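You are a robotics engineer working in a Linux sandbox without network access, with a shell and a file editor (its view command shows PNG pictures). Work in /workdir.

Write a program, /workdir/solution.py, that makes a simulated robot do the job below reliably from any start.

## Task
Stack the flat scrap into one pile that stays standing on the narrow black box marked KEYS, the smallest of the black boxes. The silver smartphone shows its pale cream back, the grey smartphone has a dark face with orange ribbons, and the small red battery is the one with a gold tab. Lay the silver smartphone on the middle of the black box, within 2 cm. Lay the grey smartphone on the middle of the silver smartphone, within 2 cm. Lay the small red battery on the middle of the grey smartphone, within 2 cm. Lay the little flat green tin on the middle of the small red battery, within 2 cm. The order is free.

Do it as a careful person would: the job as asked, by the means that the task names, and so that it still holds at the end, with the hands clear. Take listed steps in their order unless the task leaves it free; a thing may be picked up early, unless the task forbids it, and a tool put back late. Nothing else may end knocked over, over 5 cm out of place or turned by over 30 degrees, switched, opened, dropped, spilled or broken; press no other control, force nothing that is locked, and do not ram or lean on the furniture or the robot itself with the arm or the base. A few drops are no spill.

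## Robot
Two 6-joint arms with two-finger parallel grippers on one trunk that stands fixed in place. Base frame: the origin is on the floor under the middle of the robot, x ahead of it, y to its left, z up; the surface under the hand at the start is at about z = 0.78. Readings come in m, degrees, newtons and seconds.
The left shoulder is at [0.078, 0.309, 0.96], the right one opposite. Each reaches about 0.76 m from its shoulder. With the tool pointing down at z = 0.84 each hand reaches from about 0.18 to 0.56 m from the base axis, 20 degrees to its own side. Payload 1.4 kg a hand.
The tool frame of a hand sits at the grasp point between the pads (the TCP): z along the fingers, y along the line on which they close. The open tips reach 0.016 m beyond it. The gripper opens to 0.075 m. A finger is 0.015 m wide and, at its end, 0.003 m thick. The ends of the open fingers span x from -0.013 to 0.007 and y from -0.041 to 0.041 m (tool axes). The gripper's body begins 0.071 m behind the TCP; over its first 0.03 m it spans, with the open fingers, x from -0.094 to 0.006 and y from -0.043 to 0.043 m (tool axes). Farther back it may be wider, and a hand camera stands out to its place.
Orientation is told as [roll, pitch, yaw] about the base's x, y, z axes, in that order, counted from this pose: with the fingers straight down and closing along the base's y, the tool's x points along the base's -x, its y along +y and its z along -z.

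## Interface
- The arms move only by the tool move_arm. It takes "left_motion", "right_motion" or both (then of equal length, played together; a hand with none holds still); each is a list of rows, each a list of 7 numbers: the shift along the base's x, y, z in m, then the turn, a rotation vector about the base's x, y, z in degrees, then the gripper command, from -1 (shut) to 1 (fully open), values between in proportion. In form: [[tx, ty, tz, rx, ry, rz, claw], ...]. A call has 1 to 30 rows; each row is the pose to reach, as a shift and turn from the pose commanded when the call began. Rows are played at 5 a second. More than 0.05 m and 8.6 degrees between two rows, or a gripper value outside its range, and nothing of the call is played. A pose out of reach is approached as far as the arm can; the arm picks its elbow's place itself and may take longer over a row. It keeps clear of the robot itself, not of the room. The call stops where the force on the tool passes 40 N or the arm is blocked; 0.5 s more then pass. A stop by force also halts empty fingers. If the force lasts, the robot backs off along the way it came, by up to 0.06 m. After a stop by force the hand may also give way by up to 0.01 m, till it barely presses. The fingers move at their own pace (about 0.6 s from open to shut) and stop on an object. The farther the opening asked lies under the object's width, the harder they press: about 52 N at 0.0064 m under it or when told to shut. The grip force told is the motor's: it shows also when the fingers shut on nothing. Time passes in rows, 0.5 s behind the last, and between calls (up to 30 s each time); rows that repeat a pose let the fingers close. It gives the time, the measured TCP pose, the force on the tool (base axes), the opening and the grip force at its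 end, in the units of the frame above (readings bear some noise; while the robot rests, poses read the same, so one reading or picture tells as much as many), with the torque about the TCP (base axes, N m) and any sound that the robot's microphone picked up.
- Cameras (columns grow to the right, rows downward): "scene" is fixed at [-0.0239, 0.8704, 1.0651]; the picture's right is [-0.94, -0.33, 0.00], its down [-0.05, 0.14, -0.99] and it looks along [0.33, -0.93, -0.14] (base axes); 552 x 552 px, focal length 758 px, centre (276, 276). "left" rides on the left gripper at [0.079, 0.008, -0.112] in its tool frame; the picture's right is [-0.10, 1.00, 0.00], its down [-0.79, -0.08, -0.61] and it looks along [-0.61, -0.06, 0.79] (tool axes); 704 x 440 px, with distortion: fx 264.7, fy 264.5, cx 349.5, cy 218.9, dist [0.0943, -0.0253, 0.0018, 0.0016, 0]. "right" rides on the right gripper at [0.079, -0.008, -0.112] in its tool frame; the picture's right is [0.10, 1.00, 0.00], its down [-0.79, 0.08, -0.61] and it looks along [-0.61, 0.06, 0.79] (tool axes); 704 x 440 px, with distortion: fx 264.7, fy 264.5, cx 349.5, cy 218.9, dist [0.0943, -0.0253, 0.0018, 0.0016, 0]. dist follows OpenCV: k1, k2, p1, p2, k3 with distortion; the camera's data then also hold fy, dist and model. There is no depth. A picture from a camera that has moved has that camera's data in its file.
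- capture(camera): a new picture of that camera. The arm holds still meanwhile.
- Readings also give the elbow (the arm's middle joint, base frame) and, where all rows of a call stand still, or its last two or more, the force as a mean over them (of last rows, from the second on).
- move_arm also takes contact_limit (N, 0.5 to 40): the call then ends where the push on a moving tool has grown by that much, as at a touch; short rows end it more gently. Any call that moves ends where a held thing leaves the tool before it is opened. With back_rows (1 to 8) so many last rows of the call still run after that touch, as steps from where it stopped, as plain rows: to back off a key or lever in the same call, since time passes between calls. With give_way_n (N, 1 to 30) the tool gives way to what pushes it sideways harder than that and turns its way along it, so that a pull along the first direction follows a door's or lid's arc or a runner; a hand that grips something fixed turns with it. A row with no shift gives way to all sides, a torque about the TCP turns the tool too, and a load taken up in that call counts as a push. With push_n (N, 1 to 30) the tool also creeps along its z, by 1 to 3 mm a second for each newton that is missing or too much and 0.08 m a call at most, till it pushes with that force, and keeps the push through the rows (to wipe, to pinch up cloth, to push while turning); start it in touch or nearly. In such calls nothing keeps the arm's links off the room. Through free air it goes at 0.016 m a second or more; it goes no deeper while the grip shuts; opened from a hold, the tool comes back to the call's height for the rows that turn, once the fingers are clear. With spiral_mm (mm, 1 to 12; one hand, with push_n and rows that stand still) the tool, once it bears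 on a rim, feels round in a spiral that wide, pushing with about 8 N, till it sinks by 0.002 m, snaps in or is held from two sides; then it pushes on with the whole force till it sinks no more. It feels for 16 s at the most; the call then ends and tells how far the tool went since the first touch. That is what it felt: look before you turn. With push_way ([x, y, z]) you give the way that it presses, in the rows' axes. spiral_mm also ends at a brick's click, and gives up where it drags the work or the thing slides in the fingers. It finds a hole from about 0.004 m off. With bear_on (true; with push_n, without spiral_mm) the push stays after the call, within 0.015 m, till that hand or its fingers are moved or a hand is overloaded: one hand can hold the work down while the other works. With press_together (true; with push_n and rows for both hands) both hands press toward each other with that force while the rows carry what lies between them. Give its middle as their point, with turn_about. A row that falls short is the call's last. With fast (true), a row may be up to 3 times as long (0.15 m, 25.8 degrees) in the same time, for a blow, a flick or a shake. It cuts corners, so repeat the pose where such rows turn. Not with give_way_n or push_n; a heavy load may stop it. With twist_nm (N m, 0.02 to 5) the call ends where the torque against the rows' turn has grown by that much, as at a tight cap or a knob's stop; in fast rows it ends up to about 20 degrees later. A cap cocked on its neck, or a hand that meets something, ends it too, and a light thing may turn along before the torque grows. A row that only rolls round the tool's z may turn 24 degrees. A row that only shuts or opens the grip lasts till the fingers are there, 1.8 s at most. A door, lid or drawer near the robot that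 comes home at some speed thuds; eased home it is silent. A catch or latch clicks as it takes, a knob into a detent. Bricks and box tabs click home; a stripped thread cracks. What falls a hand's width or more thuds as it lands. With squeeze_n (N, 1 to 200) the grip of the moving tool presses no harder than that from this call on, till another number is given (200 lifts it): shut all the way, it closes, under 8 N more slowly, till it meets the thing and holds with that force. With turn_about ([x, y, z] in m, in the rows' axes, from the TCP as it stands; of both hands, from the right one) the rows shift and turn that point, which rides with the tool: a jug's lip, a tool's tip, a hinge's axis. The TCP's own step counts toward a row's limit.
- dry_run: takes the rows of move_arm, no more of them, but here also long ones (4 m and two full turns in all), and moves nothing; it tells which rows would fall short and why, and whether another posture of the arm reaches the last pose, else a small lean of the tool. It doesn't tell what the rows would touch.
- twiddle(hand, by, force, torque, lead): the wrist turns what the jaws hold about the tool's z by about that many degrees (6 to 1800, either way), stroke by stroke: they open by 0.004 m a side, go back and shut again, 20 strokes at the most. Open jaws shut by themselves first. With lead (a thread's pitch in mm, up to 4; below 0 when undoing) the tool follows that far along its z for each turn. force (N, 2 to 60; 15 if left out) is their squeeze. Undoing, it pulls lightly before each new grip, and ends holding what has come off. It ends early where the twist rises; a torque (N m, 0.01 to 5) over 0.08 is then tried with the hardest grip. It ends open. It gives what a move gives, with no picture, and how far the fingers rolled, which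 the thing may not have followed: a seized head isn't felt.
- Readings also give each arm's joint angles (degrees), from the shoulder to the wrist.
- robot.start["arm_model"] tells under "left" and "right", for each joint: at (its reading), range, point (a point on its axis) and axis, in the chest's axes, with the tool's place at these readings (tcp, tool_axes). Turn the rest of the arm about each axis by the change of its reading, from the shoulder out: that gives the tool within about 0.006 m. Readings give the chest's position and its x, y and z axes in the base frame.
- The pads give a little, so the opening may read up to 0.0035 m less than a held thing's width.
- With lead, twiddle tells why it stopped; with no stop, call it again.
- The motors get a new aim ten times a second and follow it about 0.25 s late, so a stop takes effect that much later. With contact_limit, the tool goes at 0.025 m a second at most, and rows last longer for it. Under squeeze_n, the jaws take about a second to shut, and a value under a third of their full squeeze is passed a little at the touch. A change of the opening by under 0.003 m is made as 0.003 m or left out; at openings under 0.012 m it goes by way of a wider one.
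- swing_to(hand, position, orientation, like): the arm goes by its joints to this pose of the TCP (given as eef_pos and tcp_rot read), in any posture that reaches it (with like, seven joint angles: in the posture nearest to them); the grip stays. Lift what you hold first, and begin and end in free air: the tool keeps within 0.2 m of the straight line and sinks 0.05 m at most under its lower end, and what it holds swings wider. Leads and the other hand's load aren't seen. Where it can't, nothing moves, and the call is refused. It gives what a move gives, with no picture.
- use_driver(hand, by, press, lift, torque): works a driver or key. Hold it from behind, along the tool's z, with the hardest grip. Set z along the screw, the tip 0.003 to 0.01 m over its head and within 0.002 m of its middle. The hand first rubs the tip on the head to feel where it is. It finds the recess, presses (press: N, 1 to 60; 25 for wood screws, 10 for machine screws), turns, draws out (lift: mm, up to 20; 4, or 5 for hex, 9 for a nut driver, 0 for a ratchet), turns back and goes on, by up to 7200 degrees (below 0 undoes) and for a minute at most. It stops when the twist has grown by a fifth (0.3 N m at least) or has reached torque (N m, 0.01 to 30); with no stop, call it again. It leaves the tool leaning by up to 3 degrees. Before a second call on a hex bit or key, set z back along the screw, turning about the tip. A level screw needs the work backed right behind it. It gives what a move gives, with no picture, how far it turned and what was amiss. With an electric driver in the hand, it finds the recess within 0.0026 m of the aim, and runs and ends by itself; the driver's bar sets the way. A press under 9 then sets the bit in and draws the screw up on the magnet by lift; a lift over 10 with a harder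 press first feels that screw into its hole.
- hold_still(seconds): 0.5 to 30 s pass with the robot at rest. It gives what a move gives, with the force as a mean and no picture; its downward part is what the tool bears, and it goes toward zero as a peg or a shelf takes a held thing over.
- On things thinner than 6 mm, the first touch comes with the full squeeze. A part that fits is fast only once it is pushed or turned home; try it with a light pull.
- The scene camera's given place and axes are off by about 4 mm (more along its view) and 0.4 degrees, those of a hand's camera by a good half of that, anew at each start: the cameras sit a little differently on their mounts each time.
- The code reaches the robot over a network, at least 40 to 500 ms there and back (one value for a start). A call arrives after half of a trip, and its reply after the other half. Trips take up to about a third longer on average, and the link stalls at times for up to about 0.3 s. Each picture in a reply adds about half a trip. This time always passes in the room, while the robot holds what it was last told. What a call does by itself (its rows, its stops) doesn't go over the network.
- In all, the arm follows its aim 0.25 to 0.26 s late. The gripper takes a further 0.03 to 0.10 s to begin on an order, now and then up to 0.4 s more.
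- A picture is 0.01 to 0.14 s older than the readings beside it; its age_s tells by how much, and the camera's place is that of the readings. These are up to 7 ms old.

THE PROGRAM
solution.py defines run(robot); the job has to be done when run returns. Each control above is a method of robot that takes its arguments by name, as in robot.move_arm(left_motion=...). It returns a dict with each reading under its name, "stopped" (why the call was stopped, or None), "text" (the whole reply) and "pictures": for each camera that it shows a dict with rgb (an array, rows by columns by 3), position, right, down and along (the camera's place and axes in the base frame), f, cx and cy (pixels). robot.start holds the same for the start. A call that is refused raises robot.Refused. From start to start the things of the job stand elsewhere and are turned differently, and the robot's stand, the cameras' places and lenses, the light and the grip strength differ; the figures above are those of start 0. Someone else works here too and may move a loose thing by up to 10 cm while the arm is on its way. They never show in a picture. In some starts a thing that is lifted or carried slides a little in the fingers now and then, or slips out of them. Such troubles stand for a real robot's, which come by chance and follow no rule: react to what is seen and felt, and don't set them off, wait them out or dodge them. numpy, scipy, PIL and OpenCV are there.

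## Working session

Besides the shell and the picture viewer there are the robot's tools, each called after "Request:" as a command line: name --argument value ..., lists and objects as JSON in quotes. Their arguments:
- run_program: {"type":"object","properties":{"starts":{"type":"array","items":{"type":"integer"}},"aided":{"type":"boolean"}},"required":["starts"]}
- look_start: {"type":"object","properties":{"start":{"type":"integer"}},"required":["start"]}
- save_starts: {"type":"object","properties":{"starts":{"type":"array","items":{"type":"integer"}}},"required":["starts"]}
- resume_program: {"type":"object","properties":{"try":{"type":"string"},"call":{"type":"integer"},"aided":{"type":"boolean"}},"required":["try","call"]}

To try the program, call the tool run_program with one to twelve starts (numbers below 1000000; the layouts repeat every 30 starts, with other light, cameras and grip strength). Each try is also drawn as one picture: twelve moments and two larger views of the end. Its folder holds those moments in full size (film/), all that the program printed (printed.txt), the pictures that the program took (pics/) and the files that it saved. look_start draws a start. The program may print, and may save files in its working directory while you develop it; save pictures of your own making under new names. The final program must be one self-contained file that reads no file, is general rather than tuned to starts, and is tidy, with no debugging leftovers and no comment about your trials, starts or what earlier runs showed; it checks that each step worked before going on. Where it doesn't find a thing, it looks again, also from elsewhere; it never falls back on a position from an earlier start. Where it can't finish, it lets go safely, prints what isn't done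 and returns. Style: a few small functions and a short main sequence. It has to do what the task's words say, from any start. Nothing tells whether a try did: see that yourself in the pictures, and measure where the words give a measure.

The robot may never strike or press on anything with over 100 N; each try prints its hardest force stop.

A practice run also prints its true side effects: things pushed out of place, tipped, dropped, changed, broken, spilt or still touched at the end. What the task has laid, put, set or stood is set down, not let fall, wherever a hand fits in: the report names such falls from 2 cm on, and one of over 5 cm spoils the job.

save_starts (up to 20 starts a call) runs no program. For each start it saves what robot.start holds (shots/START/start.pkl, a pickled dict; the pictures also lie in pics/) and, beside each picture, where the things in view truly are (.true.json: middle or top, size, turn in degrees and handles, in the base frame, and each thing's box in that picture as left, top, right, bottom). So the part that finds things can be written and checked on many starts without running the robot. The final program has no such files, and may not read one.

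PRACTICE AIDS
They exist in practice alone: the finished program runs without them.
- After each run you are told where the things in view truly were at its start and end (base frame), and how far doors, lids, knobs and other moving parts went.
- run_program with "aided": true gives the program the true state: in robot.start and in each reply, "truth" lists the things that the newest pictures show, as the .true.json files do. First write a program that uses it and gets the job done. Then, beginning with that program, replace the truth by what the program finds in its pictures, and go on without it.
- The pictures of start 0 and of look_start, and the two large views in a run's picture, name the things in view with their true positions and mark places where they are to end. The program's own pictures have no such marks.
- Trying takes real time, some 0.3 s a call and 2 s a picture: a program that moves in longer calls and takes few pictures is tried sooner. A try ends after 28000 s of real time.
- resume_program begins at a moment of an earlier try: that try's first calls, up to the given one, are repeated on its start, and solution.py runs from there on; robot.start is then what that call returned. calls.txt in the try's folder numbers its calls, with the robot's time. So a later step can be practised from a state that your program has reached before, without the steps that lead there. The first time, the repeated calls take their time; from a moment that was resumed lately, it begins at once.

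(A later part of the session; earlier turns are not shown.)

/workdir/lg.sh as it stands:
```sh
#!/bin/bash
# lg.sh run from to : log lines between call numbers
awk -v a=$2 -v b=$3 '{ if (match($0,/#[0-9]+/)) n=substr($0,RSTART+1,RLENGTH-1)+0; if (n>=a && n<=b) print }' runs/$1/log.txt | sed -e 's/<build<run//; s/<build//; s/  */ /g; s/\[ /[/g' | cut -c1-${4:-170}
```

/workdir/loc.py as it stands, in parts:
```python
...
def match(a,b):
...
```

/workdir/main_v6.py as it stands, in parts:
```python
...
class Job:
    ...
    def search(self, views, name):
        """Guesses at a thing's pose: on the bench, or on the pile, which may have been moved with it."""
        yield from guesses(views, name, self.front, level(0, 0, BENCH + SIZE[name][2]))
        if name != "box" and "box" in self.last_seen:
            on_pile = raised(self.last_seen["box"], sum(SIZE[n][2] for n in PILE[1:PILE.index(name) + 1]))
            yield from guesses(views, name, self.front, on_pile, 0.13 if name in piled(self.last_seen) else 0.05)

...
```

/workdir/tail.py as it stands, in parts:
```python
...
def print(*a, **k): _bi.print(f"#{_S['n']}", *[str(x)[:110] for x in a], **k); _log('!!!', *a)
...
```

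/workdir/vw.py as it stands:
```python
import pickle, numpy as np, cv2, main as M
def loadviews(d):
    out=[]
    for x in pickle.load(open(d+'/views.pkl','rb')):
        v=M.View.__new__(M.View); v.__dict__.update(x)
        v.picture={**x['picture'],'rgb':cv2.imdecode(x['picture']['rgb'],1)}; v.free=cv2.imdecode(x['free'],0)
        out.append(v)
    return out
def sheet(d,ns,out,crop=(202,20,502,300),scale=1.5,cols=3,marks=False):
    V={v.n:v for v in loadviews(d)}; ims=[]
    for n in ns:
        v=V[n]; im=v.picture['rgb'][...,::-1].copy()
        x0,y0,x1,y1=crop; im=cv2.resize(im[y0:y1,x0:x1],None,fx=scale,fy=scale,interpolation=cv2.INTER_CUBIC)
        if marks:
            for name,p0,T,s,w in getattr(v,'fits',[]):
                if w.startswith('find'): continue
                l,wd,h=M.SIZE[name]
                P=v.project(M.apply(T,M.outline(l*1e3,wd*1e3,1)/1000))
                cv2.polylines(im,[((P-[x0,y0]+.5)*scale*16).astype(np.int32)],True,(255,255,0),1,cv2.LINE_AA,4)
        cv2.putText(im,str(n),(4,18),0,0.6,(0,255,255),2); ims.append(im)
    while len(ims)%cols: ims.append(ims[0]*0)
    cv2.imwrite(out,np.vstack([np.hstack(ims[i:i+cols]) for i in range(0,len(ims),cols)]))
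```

```bash
cd /workdir && ls runs | tail -12 && ./lg.sh 018_start93 150 260 200 && cat seat.txt | sort -r | head -20
```

```text
016_start10
016_start11
016_start4
016_start8
016_start9
017_start11
018_start66
018_start71
018_start75
018_start77
018_start80
018_start93
LOOK #151 specks 725 change[-0.5 0.3 -0.4 0. 0.1 0. ] err[-5.8 -2.4 -3.5 -0.4 3. -0.8] tipz 63.7
 guess silver phone s=0.82 at[256. -182.3 808. -87.5 0. 0. ]
PLAN grey phone right [0. 0. 0.] open 0.072 strain [-2.4 -1.5 -3.3 -0.3] [-3.7 -1.5 -1.9 -2.8] to [256. -182.3 817.5 92.5 0. 0. ] cpu 0.1
 #152 t256.5 r move<travel<pick n3 ask[0. 0. 11.3] got[0.7 0.3 11.4] rot[-0. 0.1 -0. ] z75.1 F[1.1, -0.3, -3.1] o0.0653 g0.1
 #153 t259.7 r move<travel<pick n12 ask[69.5 97.8 0.2] got[71.1 97.8 5.9] rot[2.6 0.7 -0.4] z80.4 F[-2.1, -3.2, 0.8] o0.0723 g0.1
LOOK #155 specks 1385 change[-1. -5.5 -2.8 -0.6 -0. 0.1] err[-6.9 -7.9 -6.3 -1. 2.9 -0.8] tipz 77.6
 guess grey phone s=0.79 at[326.5 -82.8 789.5 135.6 0. 0. ]
 #156 t264.3 r move<settle<pick n7 ask[-1.8 6.4 -42.9] got[0. 10.4 -39.8] rot[1. 0.2 0.2] z38.0 F[0.5, -0.5, 2.1] o0.0723 g0.0
 #157 t265.5 r move<settle<pick n2 ask[-1.8 -4. -3.1] got[-2.8 -4.1 -4.3] rot[-0. -0.1 0.4] z33.8 F[-0.7, -0.8, 0.9] o0.0723 g0.1
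 #158 t266.8 r move<settle<pick n2 ask[1. 0.1 1.2] got[-0.4 -1.2 -0.1] rot[-0.2 0.1 0.2] z33.7 F[-2.3, -2.6, 1.0] o0.0723 g0.1
 #159 t267.9 r move<settle<pick n2 ask[1.4 1.3 1.3] got[0.7 0.5 -0.1] rot[-0.3 0.1 -0.1] z33.6 F[-2.2, -3.3, -0.2] o0.0723 g0.1
LOOK #160 specks 725 change[0.3 -0.3 0.9 -0.1 0. 0.1] err[-6.6 -8.2 -5.4 -1.1 3. -0.7] tipz 34.5
 guess grey phone s=0.80 at[326.4 -82.8 789.5 135.5 0. 0. ]
 #161 t270.5 r move<settle<pick n4 ask[0.3 1.1 -19.5] got[2.3 3.7 -16.1] rot[0.3 -0.5 -0.1] z18.4 F[-0.4, -1.0, 1.2] o0.0723 g0.1
 #162 t271.7 r move<settle<pick n2 ask[-2. -2.6 -3.4] got[-1.5 -2.5 -4. ] rot[-0. -0.1 -0.2] z14.4 F[0.1, 0.7, 1.8] o0.0723 g0.1
LOOK #163 specks 454 change[0.1 -0.2 0.4 -0.1 0. 0.1] err[-6.4 -8.4 -5. -1.1 3. -0.6] tipz 14.8
 guess grey phone s=0.76 at[326.5 -82.8 789.5 135.7 0. 0. ]
 #164 t273.8 r lower<straddle<pick n2 ask[-0.5 0.1 -5.9] got[-0.4 -0.5 -5.3] rot[-0.1 -0.1 -0.2] z9.5 F[0.3, 0.9, 2.2] o0.0723 g0.1
 #165 t275.0 r lower<straddle<pick n2 ask[-0.1 0.6 -3.8] got[0.4 0.6 -3.4] rot[0. -0.2 -0. ] z6.1 F[-1.0, 0.5, 1.9] o0.0723 g0.0
 #166 t276.2 r lower<straddle<pick n2 ask[-0.5 -0. -2.4] got[-2.4 -2.1 -5. ] rot[-0.5 0.3 0.1] z1.1 F[-1.6, -2.2, 2.4] o0.0723 g0.0
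 #167 t277.4 r lower<straddle<pick n2 ask[0. 0. -2.] got[-0.3 0.2 -0.9] rot[-0.1 0.1 -0. ] z0.2 F[-0.9, -1.2, 1.5] o0.0723 g0.0
 #168 t278.6 r lower<straddle<pick n2 ask[0. 0. -2.] got[-0.1 0.2 -0.1] rot[0. 0. 0.] z0.1 F[-0.5, -2.2, 3.6] o0.0723 g0.1
 #169 t279.9 r lower<straddle<pick n2 ask[0. 0. -2.] got[-0.1 0.1 -0.1] rot[0. 0. 0.] z0.0 F[-2.4, -1.8, 4.3] o0.072 g0.0
 #170 t281.1 r lower<straddle<pick n2 ask[0. 0. 4.] got[0. 0. 0.2] rot[0. 0. 0.] z0.2 F[-1.5, -1.9, 2.1] o0.0723 g0.0
CORRECT right [0. 0. -0.2] -> [1.8 -4.4 136.7]
 #171 t283.3 r set_opening<pick n6 ask[0. 0. 0.] got[0.6 0.2 -0.4] rot[0.4 0.1 -0. ] z-0.4 F[-1.5, -0.7, 2.2] o0.0494 g53.0
LOOK #172 specks 225 change[-0.1 0.2 0.4 -0. -0.1 -0. ] err[-6.5 -8.1 -4.8 -1.1 3. -0.6] tipz -0.0
 FIT pick grey phone s=0.73 own[0. 1.7 0. 0. 0. 0.5] at[325.3 -84. 789.5 136.2 0. 0. ]
CORRECT right [0.3 0.3 -0. ] -> [1.3 -4.4 136.7]
 #173 t285.4 r lift<pick n2 ask[0. 0. 4.] got[-0.3 -0.2 0.3] rot[-0.1 0.1 0. ] z0.3 F[-1.1, -0.6, -1.0] o0.0494 g53.0
 #174 t286.6 r lift<pick n2 ask[0.3 0.2 4. ] got[-2.1 -0.7 0.6] rot[-0.5 0.5 0.1] z0.9 F[4.3, 2.8, -1.8] o0.0494 g52.4
 #175 t287.9 r lift<pick n2 ask[2.4 0.9 4. ] got[0.2 -1.6 0.5] rot[-0.7 0.7 0. ] z1.4 F[0.0, 0.0, -3.5] o0.0494 g52.7
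 #176 t289.1 r lift<pick n2 ask[2.2 2.5 4. ] got[2.2 2.6 4.1] rot[0.2 0.1 -0.1] z5.5 F[0.8, 1.0, -3.5] o0.0494 g53.0
 #177 t290.3 r lift<pick n2 ask[0. -0.1 4. ] got[-0.8 -0.8 3. ] rot[-0.1 0.2 0.2] z8.5 F[-0.4, -0.7, -3.6] o0.0494 g52.9
LOOK #178 specks 316 change[-0.7 0.1 -0.8 0.1 0. 0. ] err[-6.8 -7.6 -5.6 -1. 3. -0.6] tipz 7.7
 guess grey phone s=0.73 at[323.9 -84.6 797.2 136.4 -0.2 0.1]
 #179 t293.3 r move<travel<carry n6 ask[0. 0. 43.6] got[2.1 1.8 43.6] rot[0.7 -0.6 -0. ] z51.2 F[-0.5, 0.2, 0.0] o0.0 g35.9 clock: 293.3
left_eef_pos: [0.2778, 0.4217, 0.9814]
left_tcp_rot: [0.1, 0.3, -0.1]
left_wrist_force: [-0.1, 0.3, -0.2]
left_ft_torque: [0.01, -0.02, -0.01]
left_opening: 0.0749
left_gripper_force: 0.3
left_joint angles: [-24.8, 3.8, 0.0, 100.4, 76.0, 90.3, -24.9]
left_elbow: [0.0941, 0.316, 1.2229]
right_eef_pos: [0.331, -0.0733, 0.8529]
right_tcp_rot: [-3.0, 1.0, 136.5]
right_wrist_force: [-0.5, 
!!! Setback: the right hand has lost its hold.
 #181 t296.8 r move<travel<survey n7 ask[0. 0. 48.8] got[-1.8 -2.7 43.1] rot[-0.7 0.7 0. ] z94.3 F[0.0, 0.4, -3.4] o0.0039 g0.1
 #182 t298.0 r move<travel<survey n2 ask[1.8 2.7 5.7] got[2.5 3.1 5.9] rot[-0.1 0.1 0.1] z100.2 F[0.2, -0.9, -2.3] o0.0039 g0.1
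 #183 t302.2 r move<travel<survey n17 ask[-22.5 15.3 36.9] got[-22.3 17.5 43.8] rot[-3.7 0.1 0.2] z144.5 F[-3.9, -4.9, -1.0] o0.0749 g0.1
 #184 t306.4 r move<travel<survey n17 ask[-22.6 13. 29.9] got[-22. 13. 23.6] rot[-4. 1.7 0.1] z168.0 F[0.7, 0.9, -1.5] o0.0749 g0.1
 #187 t311.5 r move<travel<survey n11 ask[169.3 -80. -3.8] got[167.8 -79.7 4.4] rot[0.2 -0.7 -0.5] z171.2 F[-5.9, -2.2, -2.9] o0.0749 g0.0
 #190 t316.7 r move<travel<survey n12 ask[-158.6 -110.3 11.8] got[-155.3 -110.2 8.4] rot[0. 0.1 0.1] z180.6 F[4.2, 1.3, 0.9] o0.0749 g0.1
 #193 t321.7 r move<travel<park n11 ask[-13.4 -179.8 3.5] got[-16.5 -180.5 3.8] rot[-0.3 0.2 -0.1] z184.3 F[-3.4, 2.1, -1.8] o0.0749 g0.1
 #195 t328.0 l move<travel<survey n21 ask[5.8 -381.1 -6.4] got[5.9 -379.6 -5.4] rot[-0.9 -0.2 -0.1] z175.0 F[-1.8, 3.5, -2.3] o0.0749 g0.1
 #198 t333.0 l move<travel<survey n11 ask[169.9 78.5 -11. ] got[169.4 74.7 -8.4] rot[0.2 -0. -0.1] z165.6 F[-1.4, -0.1, -0.2] o0.0749 g0.0
 #201 t338.3 l move<travel<survey n12 ask[-159.5 113.7 17.5] got[-156.7 115.7 13.4] rot[0.6 0.2 0.4] z179.9 F[-1.5, 0.3, -2.2] o0.0749 g0.1
 #204 t343.4 l move<travel<park n11 ask[-13. 177.9 4.1] got[-15.8 178.8 4.6] rot[0.2 -0. 0.1] z184.5 F[-3.2, -1.8, -2.1] o0.0749 g0.1
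SURVEY 25040 front 0.236
 guess tin s=0.82 at[404.5 -66.3 786. -179.6 0. 0. ]
 guess battery s=0.84 at[403.4 7.1 785. -90. 0. 0. ]
 FIT locate<find_all<survey grey phone s=0.66 own[1.7 5.2 1. 0.6 -0.9 12.2] at[319.2 -93.9 790.5 144. -1. 0.5]
 guess grey phone s=0.64 at[319.5 -94.2 789.5 144.4 0. 0. ]
 FIT locate<find_all<survey grey phone s=0.66 own[0.4 -0.1 0.9 0.7 -0.7 -0.2] at[319.2 -94. 790.4 144.2 -0.7 0.7]
 FIT locate<find_all<survey grey phone s=0.25 own[-0. -2.4 -4.1 -1.4 4.8 -3. ] at[372.4 35. 790.4 92.4 4.7 -1.5]
 guess silver phone s=0.84 at[255.6 -181.3 808. -87.7 0. 0. ]
 FIT find_all<survey<run box s=0.03 own[2.1 -2.5 0. 0. 0. 3.5] at[252.6 -183.6 800. -82.8 0. 0. ]
FOUND box [255. -181.4 800. -86.3 0. 0. ]
FOUND silver phone [255.6 -181.3 808. -87.7 0. 0. ]
FOUND grey phone [319.2 -93.9 790.5 144. -1. 0.5]
FOUND battery [403.4 7.1 785. -90. 0. 0. ]
FOUND tin [404.5 -66.3 786. -179.6 0. 0. ]
PLAN grey phone right [180. 0. 0.] open 0.072 strain [-2.2 -1.4 -3.5 -1.8] [-3.7 -1.5 -1.9 -2.8] to [255.6 -181.3 817.5 -87.7 0. 0. ] cpu 0.1
 #206 t379.3 r move<travel<pick n19 ask[40.7 322.8 -110.2] got[40.7 321.4 -108.7] rot[-1.4 -0.3 0.1] z76.4 F[-4.2, -3.5, 1.3] o0.072 g0.0
LOOK #208 specks 1492 change[-0.3 -0.9 2.4 1. 0. -0.2] err[-3.8 -5.6 -2.4 0.3 3. -0.8] tipz 78.9
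 guess grey phone s=0.69 at[319.2 -94.2 790.5 144.7 -1. 0.5]
 #209 t383.8 r move<settle<pick n7 ask[0.3 1.9 -43. ] got[4.5 3.8 -39.7] rot[0.1 -0.6 -0.5] z39.2 F[0.1, -0.3, 1.5] o0.072 g0.1
 #210 t385.0 r move<settle<pick n2 ask[-4.2 -1.9 -3.3] got[-4.4 -2.3 -4.7] rot[-0.2 -0. -0.2] z34.6 F[2.9, 1.1, 0.9] o0.072 g0.0
 #211 t386.3 r move<settle<pick n2 ask[0.2 0.4 1.4] got[-0.8 0.5 0.2] rot[0.1 0.2 0. ] z34.8 F[-1.6, -1.1, 1.8] o0.072 g0.1
 #212 t387.5 r move<settle<pick n2 ask[1. -0.1 1.2] got[0.1 0. 0.1] rot[0.1 0.2 0.1] z34.9 F[-0.9, -0.7, 0.2] o0.072 g0.1
LOOK #213 specks 701 change[0.2 -0.5 0.9 -0.1 0. -0. ] err[-3.7 -6.1 -1.5 0.1 3. -0.9] tipz 35.8
 guess grey phone s=0.65 at[319.2 -94.3 790.5 144.8 -1. 0.5]
 FIT locate<confirm<pick grey phone s=0.70 own[-2.1 -0.7 -4.4 3.8 2.2 -0.4] at[321.2 -94.9 786. 144.5 1.2 4.3]
 guess grey phone s=0.65 at[319.1 -94.3 790.5 144.7 0. 0. ]
 guess grey phone s=0.44 at[373.5 -96.9 790.5 -35.7 0. 0. ]
 FIT locate<confirm<pick grey phone s=0.70 own[-2.1 -0.7 -4.6 4.4 1.4 -0.3] at[321.2 -94.9 785.8 144.5 1.4 4.4]
 #214 t392.4 r move<settle<pick n4 ask[0.7 0.4 -19.8] got[3.5 1.8 -16.8] rot[0.3 -0.4 -0.1] z19.0 F[-0.6, 0.4, 1.8] o0.072 g0.0
 #215 t393.6 r move<settle<pick n2 ask[-2.8 -1.4 -3. ] got[-4.1 -2.2 -3.6] rot[-0.1 0.2 0. ] z15.4 F[-0.2, 1.0, 1.5] o0.072 g0.1
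 #216 t394.8 r move<settle<pick n2 ask[1.3 0.8 0.6] got[-0.2 -0.1 -0.2] rot[-0.1 0.2 0.1] z15.2 F[-3.0, -2.1, 0.6] o0.072 g0.0
 #217 t395.9 r move<settle<pick n2 ask[1.5 0.9 0.8] got[0.9 0.1 -0.1] rot[-0. 0.2 -0.1] z15.1 F[-1.4, -1.3, 1.4] o0.072 g0.0
LOOK #218 specks 421 change[-0.2 0.5 0.3 -0.1 -0. 0.1] err[-3.9 -5.6 -1.2 0.1 2.9 -0.7] tipz 15.4
 guess grey phone s=0.67 at[319.1 -94.1 790.5 144.9 -1. 0.5]
 FIT locate<confirm<pick grey phone s=0.71 own[-2.2 -0.7 -4. 3.1 2. -0.4] at[321.2 -94.8 786.4 144.6 1.1 3.5]
 guess grey phone s=0.66 at[319. -94.1 790.5 144.8 0. 0. ]
 guess grey phone s=0.51 at[373.6 -96.5 790.5 -35.2 0. 0. ]
 FIT locate<confirm<pick grey phone s=0.71 own[-2.3 -0.7 -4.1 3.7 1.1 -0.3] at[321.2 -94.8 786.3 144.6 1.1 3.7]
 #219 t400.3 r lower<straddle<pick n2 ask[0.7 0.4 -5.7] got[1.6 1.1 -3.7] rot[0. -0. -0.] z11.7 F[-0.9, -0.1, 0.2] o0.072 g0.0
 #220 t401.4 r lower<straddle<pick n2 ask[-0.9 -0.7 -4.3] got[0.7 1. -3.7] rot[0.1 -0.3 0.2] z8.0 F[-0.8, 0.2, 1.3] o0.072 g0.1
 #221 t402.6 r lower<straddle<pick n2 ask[-1.6 -1.7 -2.8] got[-0.3 -0.7 -1.8] rot[0.1 -0.5 0.1] z6.2 F[1.5, 0.9, 2.1] o0.072 g0.1
 #222 t403.9 r lower<straddle<pick n2 ask[-1.3 -1. -2.1] got[0.1 -0.6 -0.4] rot[0.1 -0.2 -0. ] z5.8 F[-3.3, -2.1, 3.7] o0.072 g0.1
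 #223 t405.2 r lower<straddle<pick n2 ask[0. 0. -2.] got[0.1 0.5 -0.1] rot[0. -0.1 0. ] z5.7 F[-0.9, -1.0, 5.4] o0.072 g0.0
 #224 t406.4 r lower<straddle<pick n2 ask[0. 0. -2.] got[0.1 0. -0.2] rot[0.1 0.1 -0. ] z5.5 F[0.3, -0.5, 5.5] o0.072 g0.0
 #225 t407.6 r lower<straddle<pick n2 ask[0. 0. -2.] got[-0.1 0.1 -0.1] rot[0. 0. 0.] z5.4 F[-0.3, -1.6, 5.9] o0.072 g0.0
 #226 t408.8 r lower<straddle<pick n2 ask[0. 0. -2.] got[-0.1 0.2 -0.2] rot[0.1 -0.1 -0. ] z5.2 F[-2.0, -1.8, 8.2] o0.072 g0.0
 #227 t410.0 r lower<straddle<pick n2 ask[0. 0. 10.1] got[-0.3 -0.3 0.7] rot[-0. 0.1 -0. ] z5.9 F[0.5, 0.1, 3.3] o0.072 g0.0
CORRECT right [0. 0. -5.9] -> [1.3 -8. 141.4]
 #228 t412.2 r set_opening<pick n6 ask[0. 0. 0.] got[1.4 1.8 0.4] rot[0.4 -0.3 -0. ] z0.4 F[1.6, 0.4, 3.5] o0.0478 g52.8
LOOK #229 specks 355 change[0.3 -0.1 0.4 0.1 -0.1 -0. ] err[-3.6 -5.7 -6.7 0.2 2.8 -0.8] tipz 0.8
 FIT pick grey phone s=0.73 own[0.4 -3.4 0. 0. 0. 2. ] at[320.8 -91.1 790.4 146.9 -1. 0.4]
CORRECT right [-0.2 -0.3 -0. ] -> [1. -8. 141.4]
 #230 t414.3 r lift<pick n2 ask[0. 0. 4.] got[-3.1 -2.4 0.4] rot[-0.6 0.8 0. ] z1.2 F[0.7, 1.0, 0.1] o0.0478 g52.8
 #231 t415.5 r lift<pick n2 ask[3.1 2.4 4. ] got[0. -0.5 0.3] rot[-0.5 0.8 -0.1] z1.5 F[-0.4, 0.1, -1.0] o0.0478 g52.3
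 #232 t416.7 r lift<pick n2 ask[3.1 2.9 4. ] got[0.4 0.9 0.7] rot[-0.5 0.6 0.2] z2.2 F[-2.6, -2.6, -1.6] o0.0478 g52.5
 #233 t417.9 r lift<pick n2 ask[2.7 2. 4. ] got[2.4 1.4 3.9] rot[-0.1 -0. 0. ] z6.1 F[1.0, 0.5, -2.6] o0.0478 g53.0
 #234 t419.2 r lift<pick n2 ask[0.3 0.6 4. ] got[0.5 0.2 2.4] rot[-0.1 -0. 0. ] z8.5 F[0.2, -0.4, -3.3] o0.0478 g52.9
 #235 t420.4 r lift<pick n2 ask[-0.2 0.4 4. ] got[-0.4 0.3 4.2] rot[-0.1 -0.1 0.1] z12.7 F[-0.1, -0.4, -2.7] o0.0478 g52.7
LOOK #236 specks 473 change[-0. -0.5 -1.1 -0.1 0.1 -0.1] err[-3.8 -6.6 -7.8 0.1 3. -0.8] tipz 11.6
 guess grey phone s=0.74 at[320.6 -91.6 801.3 146.5 -0.9 0.6]
 #237 t423.3 r move<travel<carry n6 ask[0. 0. 40.2] got[1. -0.1 39.9] rot[-0.1 0.1 0. ] z51.5 F[-0.6, -0.4, -3.0] o0.0478 g53.9
 #238 t427.3 r move<travel<carry n16 ask[10.9 -34.7 0.2] got[11.8 -31.9 7.7] rot[3.5 1.8 -0.5] z59.2 F[-3.3, -1.1, -0.9] o0.0478 g53.3
 #239 t431.3 r move<travel<carry n16 ask[10. -37.5 -7.3] got[10.7 -36.5 -10.4] rot[2.4 2.2 0.2] z48.4 F[2.8, 2.2, -0.1] o0.0478 g53.5
LOOK #241 specks 724 change[-3.9 5.8 -1.5 -0.1 0.2 0.2] err[-7.7 -0.8 -9.3 0. 3.2 -0.6] tipz 47.0
 guess grey phone s=0.74 at[342.3 -159.5 836.8 -86.8 2.5 -2.3]
 guess silver phone s=0.72 at[256.3 -182.3 808. -87.2 0. 0. ]
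 #242 t434.9 r move<travel<carry n2 ask[0. 0. 6.6] got[-2.8 -2.2 3.5] rot[-0.2 0.5 0. ] z50.5 F[-0.7, 0.0, -2.7] o0.0478 g52.9
 #243 t436.9 r move<travel<carry n6 ask[-83.4 -20.4 2.8] got[-80.1 -19.1 6.8] rot[0.7 -0.1 0.4] z57.4 F[3.7, 1.8, -0.4] o0.0478 g53.1
 #245 t439.6 r move<settle<place n3 ask[-3.2 -1.3 -9.7] got[-2.2 -0.2 -6.2] rot[0.7 -0.7 0.1] z51.2 F[1.2, -0.7, 0.6] o0.0478 g52.8
 #246 t440.8 r move<settle<place n2 ask[-1. -1.1 -3.5] got[-2.7 -1.5 -5.1] rot[-0.4 0.3 0.2] z46.3 F[-0.7, -1.3, -0.3] o0.0478 g53.1
 #247 t442.0 r move<settle<place n2 ask[1.7 0.4 1.6] got[0.3 -0.4 0.1] rot[-0.4 0.3 -0.1] z46.4 F[-0.5, -1.2, -0.7] o0.0478 g53.5
 #248 t443.2 r move<settle<place n2 ask[1.4 0.8 1.5] got[0.3 -0.2 0.6] rot[-0.5 0.3 -0.1] z47.0 F[-0.8, -1.9, -2.1] o0.0478 g52.3
LOOK #249 specks 627 change[2.2 -1. -0.1 -0.3 -0.1 0. ] err[-5.6 -1.8 -9.4 -0.3 3.1 -0.6] tipz 46.9
 guess grey phone s=0.65 at[257.3 -184.3 836.5 -87.2 -0.8 -0.2]
 FIT locate<watch_hold<place grey phone s=0.71 own[-3.5 -0.6 -5.6 3.7 3.3 0. ] at[256.6 -180.9 830.9 -87.1 2.5 3.5]
 #250 t445.7 r move<settle<place n2 ask[-1. 1.9 -6. ] got[2.8 4. -3. ] rot[0.2 -1. -0.3] z43.8 F[2.0, 0.4, 0.6] o0.0478 g52.8
 #251 t446.9 r move<settle<place n2 ask[-3.8 -2.1 -3. ] got[-2.3 -1. -1.8] rot[0.2 -0.4 0. ] z41.9 F[0.3, -0.3, -0.2] o0.0478 g53.3
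 #252 t448.1 r move<settle<place n2 ask[-1.5 -1.1 -1.2] got[-0.7 -0.5 -0.5] rot[0.3 -0.2 -0.1] z41.4 F[-0.1, 0.0, -0.5] o0.0478 g52.9
LOOK #253 specks 611 change[0.2 -0.6 0.1 -0.2 -0.1 -0.1] err[-5.4 -2.3 -9.3 -0.5 3. -0.7] tipz 41.6
 guess grey phone s=0.64 at[257.4 -182.3 831.3 -87.3 0.1 0.3]
 FIT locate<watch_hold<place grey phone s=0.71 own[-3.6 -0.6 -5.6 4. 3.3 -0. ] at[256.7 -178.8 825.7 -87.2 3.4 4.2]
 #254 t450.6 r lower<place n2 ask[-1. 0. -5.5] got[-2.8 -1.4 -6.1] rot[-0.1 0.3 -0.1] z35.5 F[0.2, 0.3, 0.6] o0.0478 g53.3
 #255 t451.7 r lower<place n2 ask[1.8 1.4 -3.1] got[1.5 1.4 -4. ] rot[-0.1 0.2 -0. ] z31.5 F[-0.1, 1.9, 1.5] o0.0478 g52.9
 #256 t452.9 r lower<place n2 ask[0. 0. -2.] got[0.7 0.7 -1. ] rot[0.1 -0.2 -0. ] z30.5 F[-1.0, -0.1, 1.2] o0.0478 g53.3
 #257 t454.1 r lower<place n2 ask[0. 0. -2.] got[-0.3 -0.3 -1.4] rot[-0. 0.1 0. ] z29.1 F[-0.3, 0.6, 1.1] o0.0478 g53.3
 #258 t455.3 r lower<place n2 ask[0. 0. -2.] got[0.1 0.1 -2.1] rot[0. 0. 0.1] z27.0 F[0.0, 0.3, 1.9] o0.0478 g52.6
 #259 t456.5 r lower<place n2 ask[0. 0. -2.] got[0. -0.3 -2.3] rot[-0. -0. -0.1] z24.7 F[-0.6, 0.9, 0.8] o0.0478 g52.9
 #260 t457.8 r lower<place n2 ask[0. 0. -2.] got[0.2 -0.5 -2.5] rot[-0.1 0.1 0. ] z22.2 F[1.6, 1.2, 1.5] o0.0478 g52.9
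!!! Setback: the grey phone doesn't come to rest at the right height.
0.113 018_start93 213 z36 comp 0.70 base 0.68 [  0. -15. -14.] 1.8s
0.102 018_start93 218 z15 comp 0.71 base 0.70 [  0. -15. -14.] 1.7s
0.040 014_start38 209 z16 comp 0.75 base 0.75 [ 0. -3.  7.] 1.8s
0.035 014_start38 206 z35 comp 0.77 base 0.77 [ 0. -3.  7.] 1.7s
0.034 014_start38 201 z77 comp 0.76 base 0.78 [ 0. -3.  7.] 1.9s
0.028 011_start37 107 z80 comp 0.79 base 0.75 [-15.   6. -14.] 2.0s
0.020 014_start45 201 z15 comp 0.78 base 0.77 [ -5.   6. -14.] 2.0s
0.018 014_start45 194 z79 comp 0.77 base 0.77 [-5.  0. -7.] 1.9s
0.015 014_start45 95 z79 comp 0.72 base 0.69 [  0.  -6. -14.] 1.8s
0.013 015_start87 171 z14 comp 0.76 base 0.75 [0. 3. 0.] 2.0s
0.011 014_start45 198 z32 comp 0.79 base 0.78 [-5.  0. -7.] 1.9s
0.010 014_start57 348 z15 comp 0.78 base 0.76 [ 0.  3. -7.] 2.0s
0.009 015_start87 168 z31 comp 0.81 base 0.80 [0. 3. 0.] 2.0s
0.009 014_start57 344 z31 comp 0.81 base 0.79 [ 0.  3. -7.] 2.0s
0.008 014_start57 339 z78 comp 0.81 base 0.80 [ 0. -3.  0.] 2.0s
0.007 015_start87 163 z79 comp 0.83 base 0.82 [0. 3. 0.] 2.1s
0.006 011_start37 112 z31 comp 0.82 base 0.81 [-10.   0.   0.] 1.8s
0.004 015_start63 105 z14 comp 0.81 base 0.79 [ 0. -3.  0.] 2.0s
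0.004 014_start45 145 z81 comp 0.72 base 0.71 [  0.  -6. -14.] 1.8s
0.003 015_start63 97 z74 comp 0.82 base 0.79 [ 0.  0. -7.] 2.0s
```

```bash
cd /workdir && export OMP_NUM_THREADS=1 OPENBLAS_NUM_THREADS=1 && python -c "
import vw
vw.sheet('runs/018_start93',[163,208,213,218,229,236],'viz/s93b.png',marks=True)
"
```

```text
(no output)
```

View /workdir/viz/s93b.png

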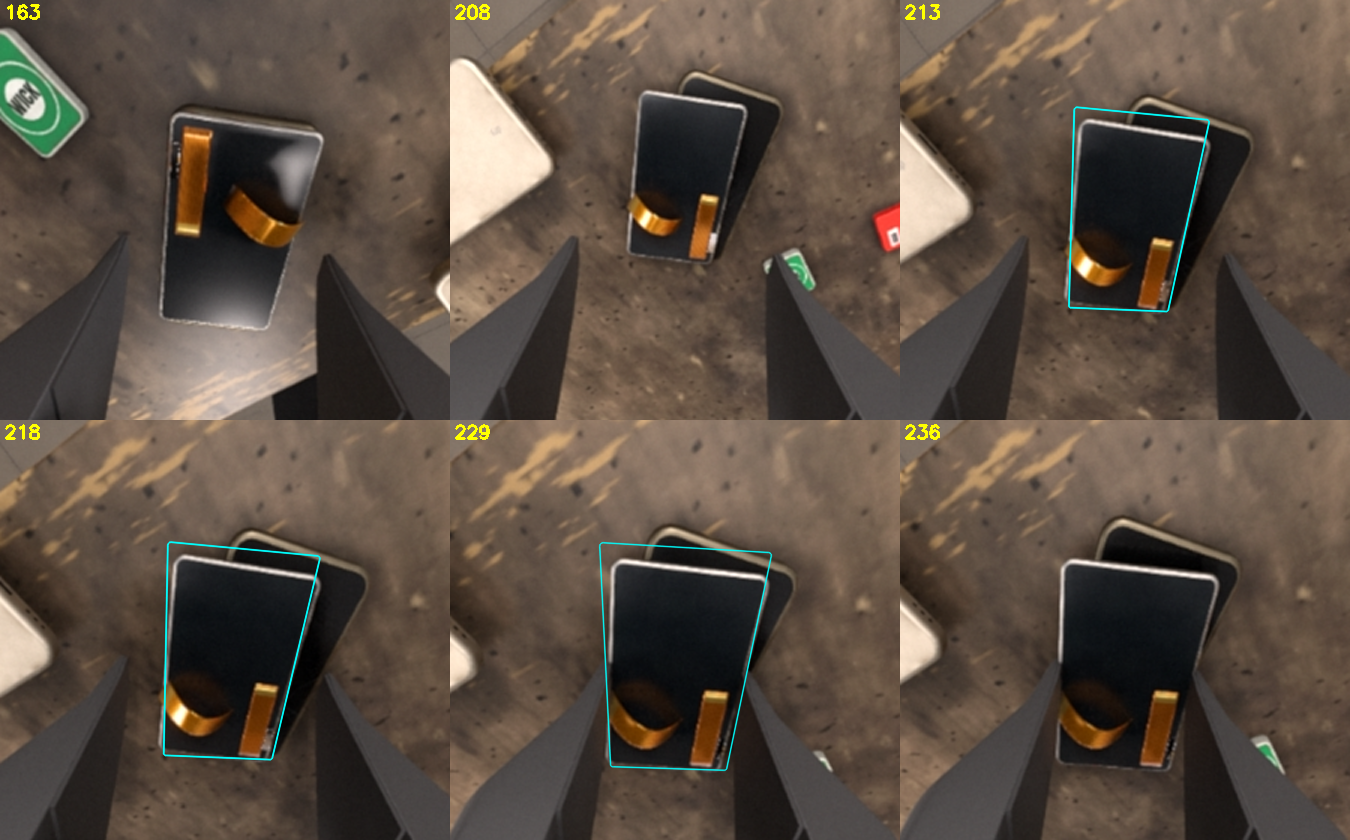

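```bash
cd /workdir && python - <<'E'
import glob,re,collections
R=collections.defaultdict(list)
for d in sorted(glob.glob('runs/*/log.txt')):
    L=open(d).read().split('\n'); name=None
    for i,l in enumerate(L):
        m=re.match(r'PLAN (silver phone|grey phone|battery|tin)',l)
        if m: name=m.group(1)
        if 'set_opening<pick' in l and name:
            m=re.search(r'z(-?[\d.]+) F.* o([\d.]+) g([\d.]+)',l)
            if m: R[name].append((float(m.group(2))*1e3,float(m.group(3)),d.split('/')[1]))
for n,v in R.items():
    v.sort(); print(n,len(v)); print('  ',' '.join(f'{a:.1f}/{g:.0f}' for a,g,_ in v))
print([x for x in R['grey phone'] if not 48.8<x[0]<49.8])
E
```

```text
silver phone 60
   50.8/59 50.9/59 51.0/50 51.0/50 51.0/51 51.0/51 51.0/52 51.0/52 51.0/55 51.0/56 51.1/51 51.1/51 51.1/53 51.1/59 51.1/59 51.2/50 51.2/50 51.2/52 51.2/52 51.2/52 51.2/53 51.2/53 51.2/54 51.2/54 51.2/54 51.2/54 51.2/55 51.2/55 51.2/55 51.2/56 51.2/56 51.2/57 51.2/57 51.2/58 51.2/59 51.2/59 51.2/59 51.2/59 51.2/59 51.2/60 51.3/50 51.3/50 51.3/50 51.3/52 51.3/52 51.3/52 51.3/53 51.3/53 51.3/53 51.3/53 51.3/53 51.3/53 51.3/55 51.3/55 51.3/55 51.3/57 51.4/51 51.4/53 51.4/53 51.5/50
grey phone 66
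   0.0/38 47.6/53 47.6/53 47.8/53 47.8/53 47.8/53 47.8/53 47.8/53 47.8/53 48.1/52 48.1/54 48.9/54 48.9/56 49.0/50 49.0/50 49.0/51 49.0/52 49.0/52 49.0/53 49.0/55 49.1/50 49.1/51 49.1/53 49.1/55 49.1/56 49.1/59 49.1/59 49.1/60 49.2/51 49.2/52 49.2/53 49.2/53 49.2/54 49.2/54 49.2/54 49.2/54 49.2/56 49.2/57 49.2/59 49.3/50 49.3/50 49.3/51 49.3/51 49.3/51 49.3/51 49.3/52 49.3/52 49.3/52 49.3/53 49.3/53 49.3/54 49.3/54 49.3/55 49.3/55 49.3/56 49.3/59 49.3/59 49.3/59 49.3/59 49.4/51 49.4/53 49.4/53 49.4/58 49.4/59 49.5/57 49.7/53
battery 43
   22.3/59 22.5/53 22.5/53 22.6/51 22.7/60 42.3/51 42.3/52 42.3/53 42.3/54 42.3/57 42.4/50 42.4/52 42.4/53 42.4/53 42.4/54 42.4/54 42.4/54 42.4/55 42.4/56 42.4/56 42.4/57 42.4/59 42.4/60 42.5/50 42.5/50 42.5/51 42.5/52 42.5/52 42.5/55 42.5/57 42.5/59 42.5/59 42.6/50 42.6/51 42.6/52 42.6/52 42.6/53 42.6/54 42.6/55 42.6/57 42.6/59 42.7/53 42.7/59
tin 119
   19.8/57 19.9/50 19.9/57 20.0/50 20.0/52 20.0/53 20.0/54 20.0/54 20.0/54 20.0/54 20.0/54 20.0/55 20.0/55 20.0/55 20.0/55 20.0/55 20.0/55 20.0/55 20.0/55 20.0/55 20.0/55 20.0/55 20.0/55 20.0/55 20.0/55 20.0/55 20.0/55 20.0/55 20.0/55 20.0/55 20.0/55 20.0/55 20.0/55 20.0/55 20.0/55 20.0/55 20.0/55 20.0/55 20.0/55 20.0/55 20.0/55 20.0/55 20.0/55 20.0/55 20.0/55 20.0/55 20.0/55 20.0/56 20.0/56 20.0/56 20.0/56 20.1/50 20.1/52 20.1/59 20.3/50 20.3/51 20.3/55 20.3/55 20.3/55 20.3/55 20.3/55 20.3/56 27.8/55 27.9/55 27.9/58 27.9/59 28.0/51 28.0/52 28.0/52 28.0/54 28.0/54 28.0/54 28.0/55 28.0/56 28.0/60 28.1/51 28.1/51 28.1/52 28.1/53 28.1/54 28.1/54 28.1/54 28.1/55 28.1/55 28.1/55 28.1/55 28.1/55 28.1/55 28.1/55 28.1/55 28.1/55 28.1/55 28.1/55 28.1/55 28.1/55 28.1/55 28.1/55 28.1/55 28.1/55 28.1/55 28.1/55 28.1/55 28.1/55 28.1/55 28.1/55 28.1/55 28.1/55 28.1/55 28.1/56 28.1/59 28.1/59 28.1/61 28.2/50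 28.2/52 28.2/56 28.2/59 28.3/53 28.3/59 28.4/55
[(0.0, 38.1, '018_start93'), (47.6, 52.8, '016_start10'), (47.6, 52.9, '016_start10'), (47.800000000000004, 52.8, '016_start10'), (47.800000000000004, 52.8, '018_start93'), (47.800000000000004, 52.9, '016_start10'), (47.800000000000004, 52.9, '018_start93'), (47.800000000000004, 53.0, '016_start10'), (47.800000000000004, 53.2, '016_start10'), (48.099999999999994, 52.4, '016_start10'), (48.099999999999994, 53.5, '016_start10')]
```

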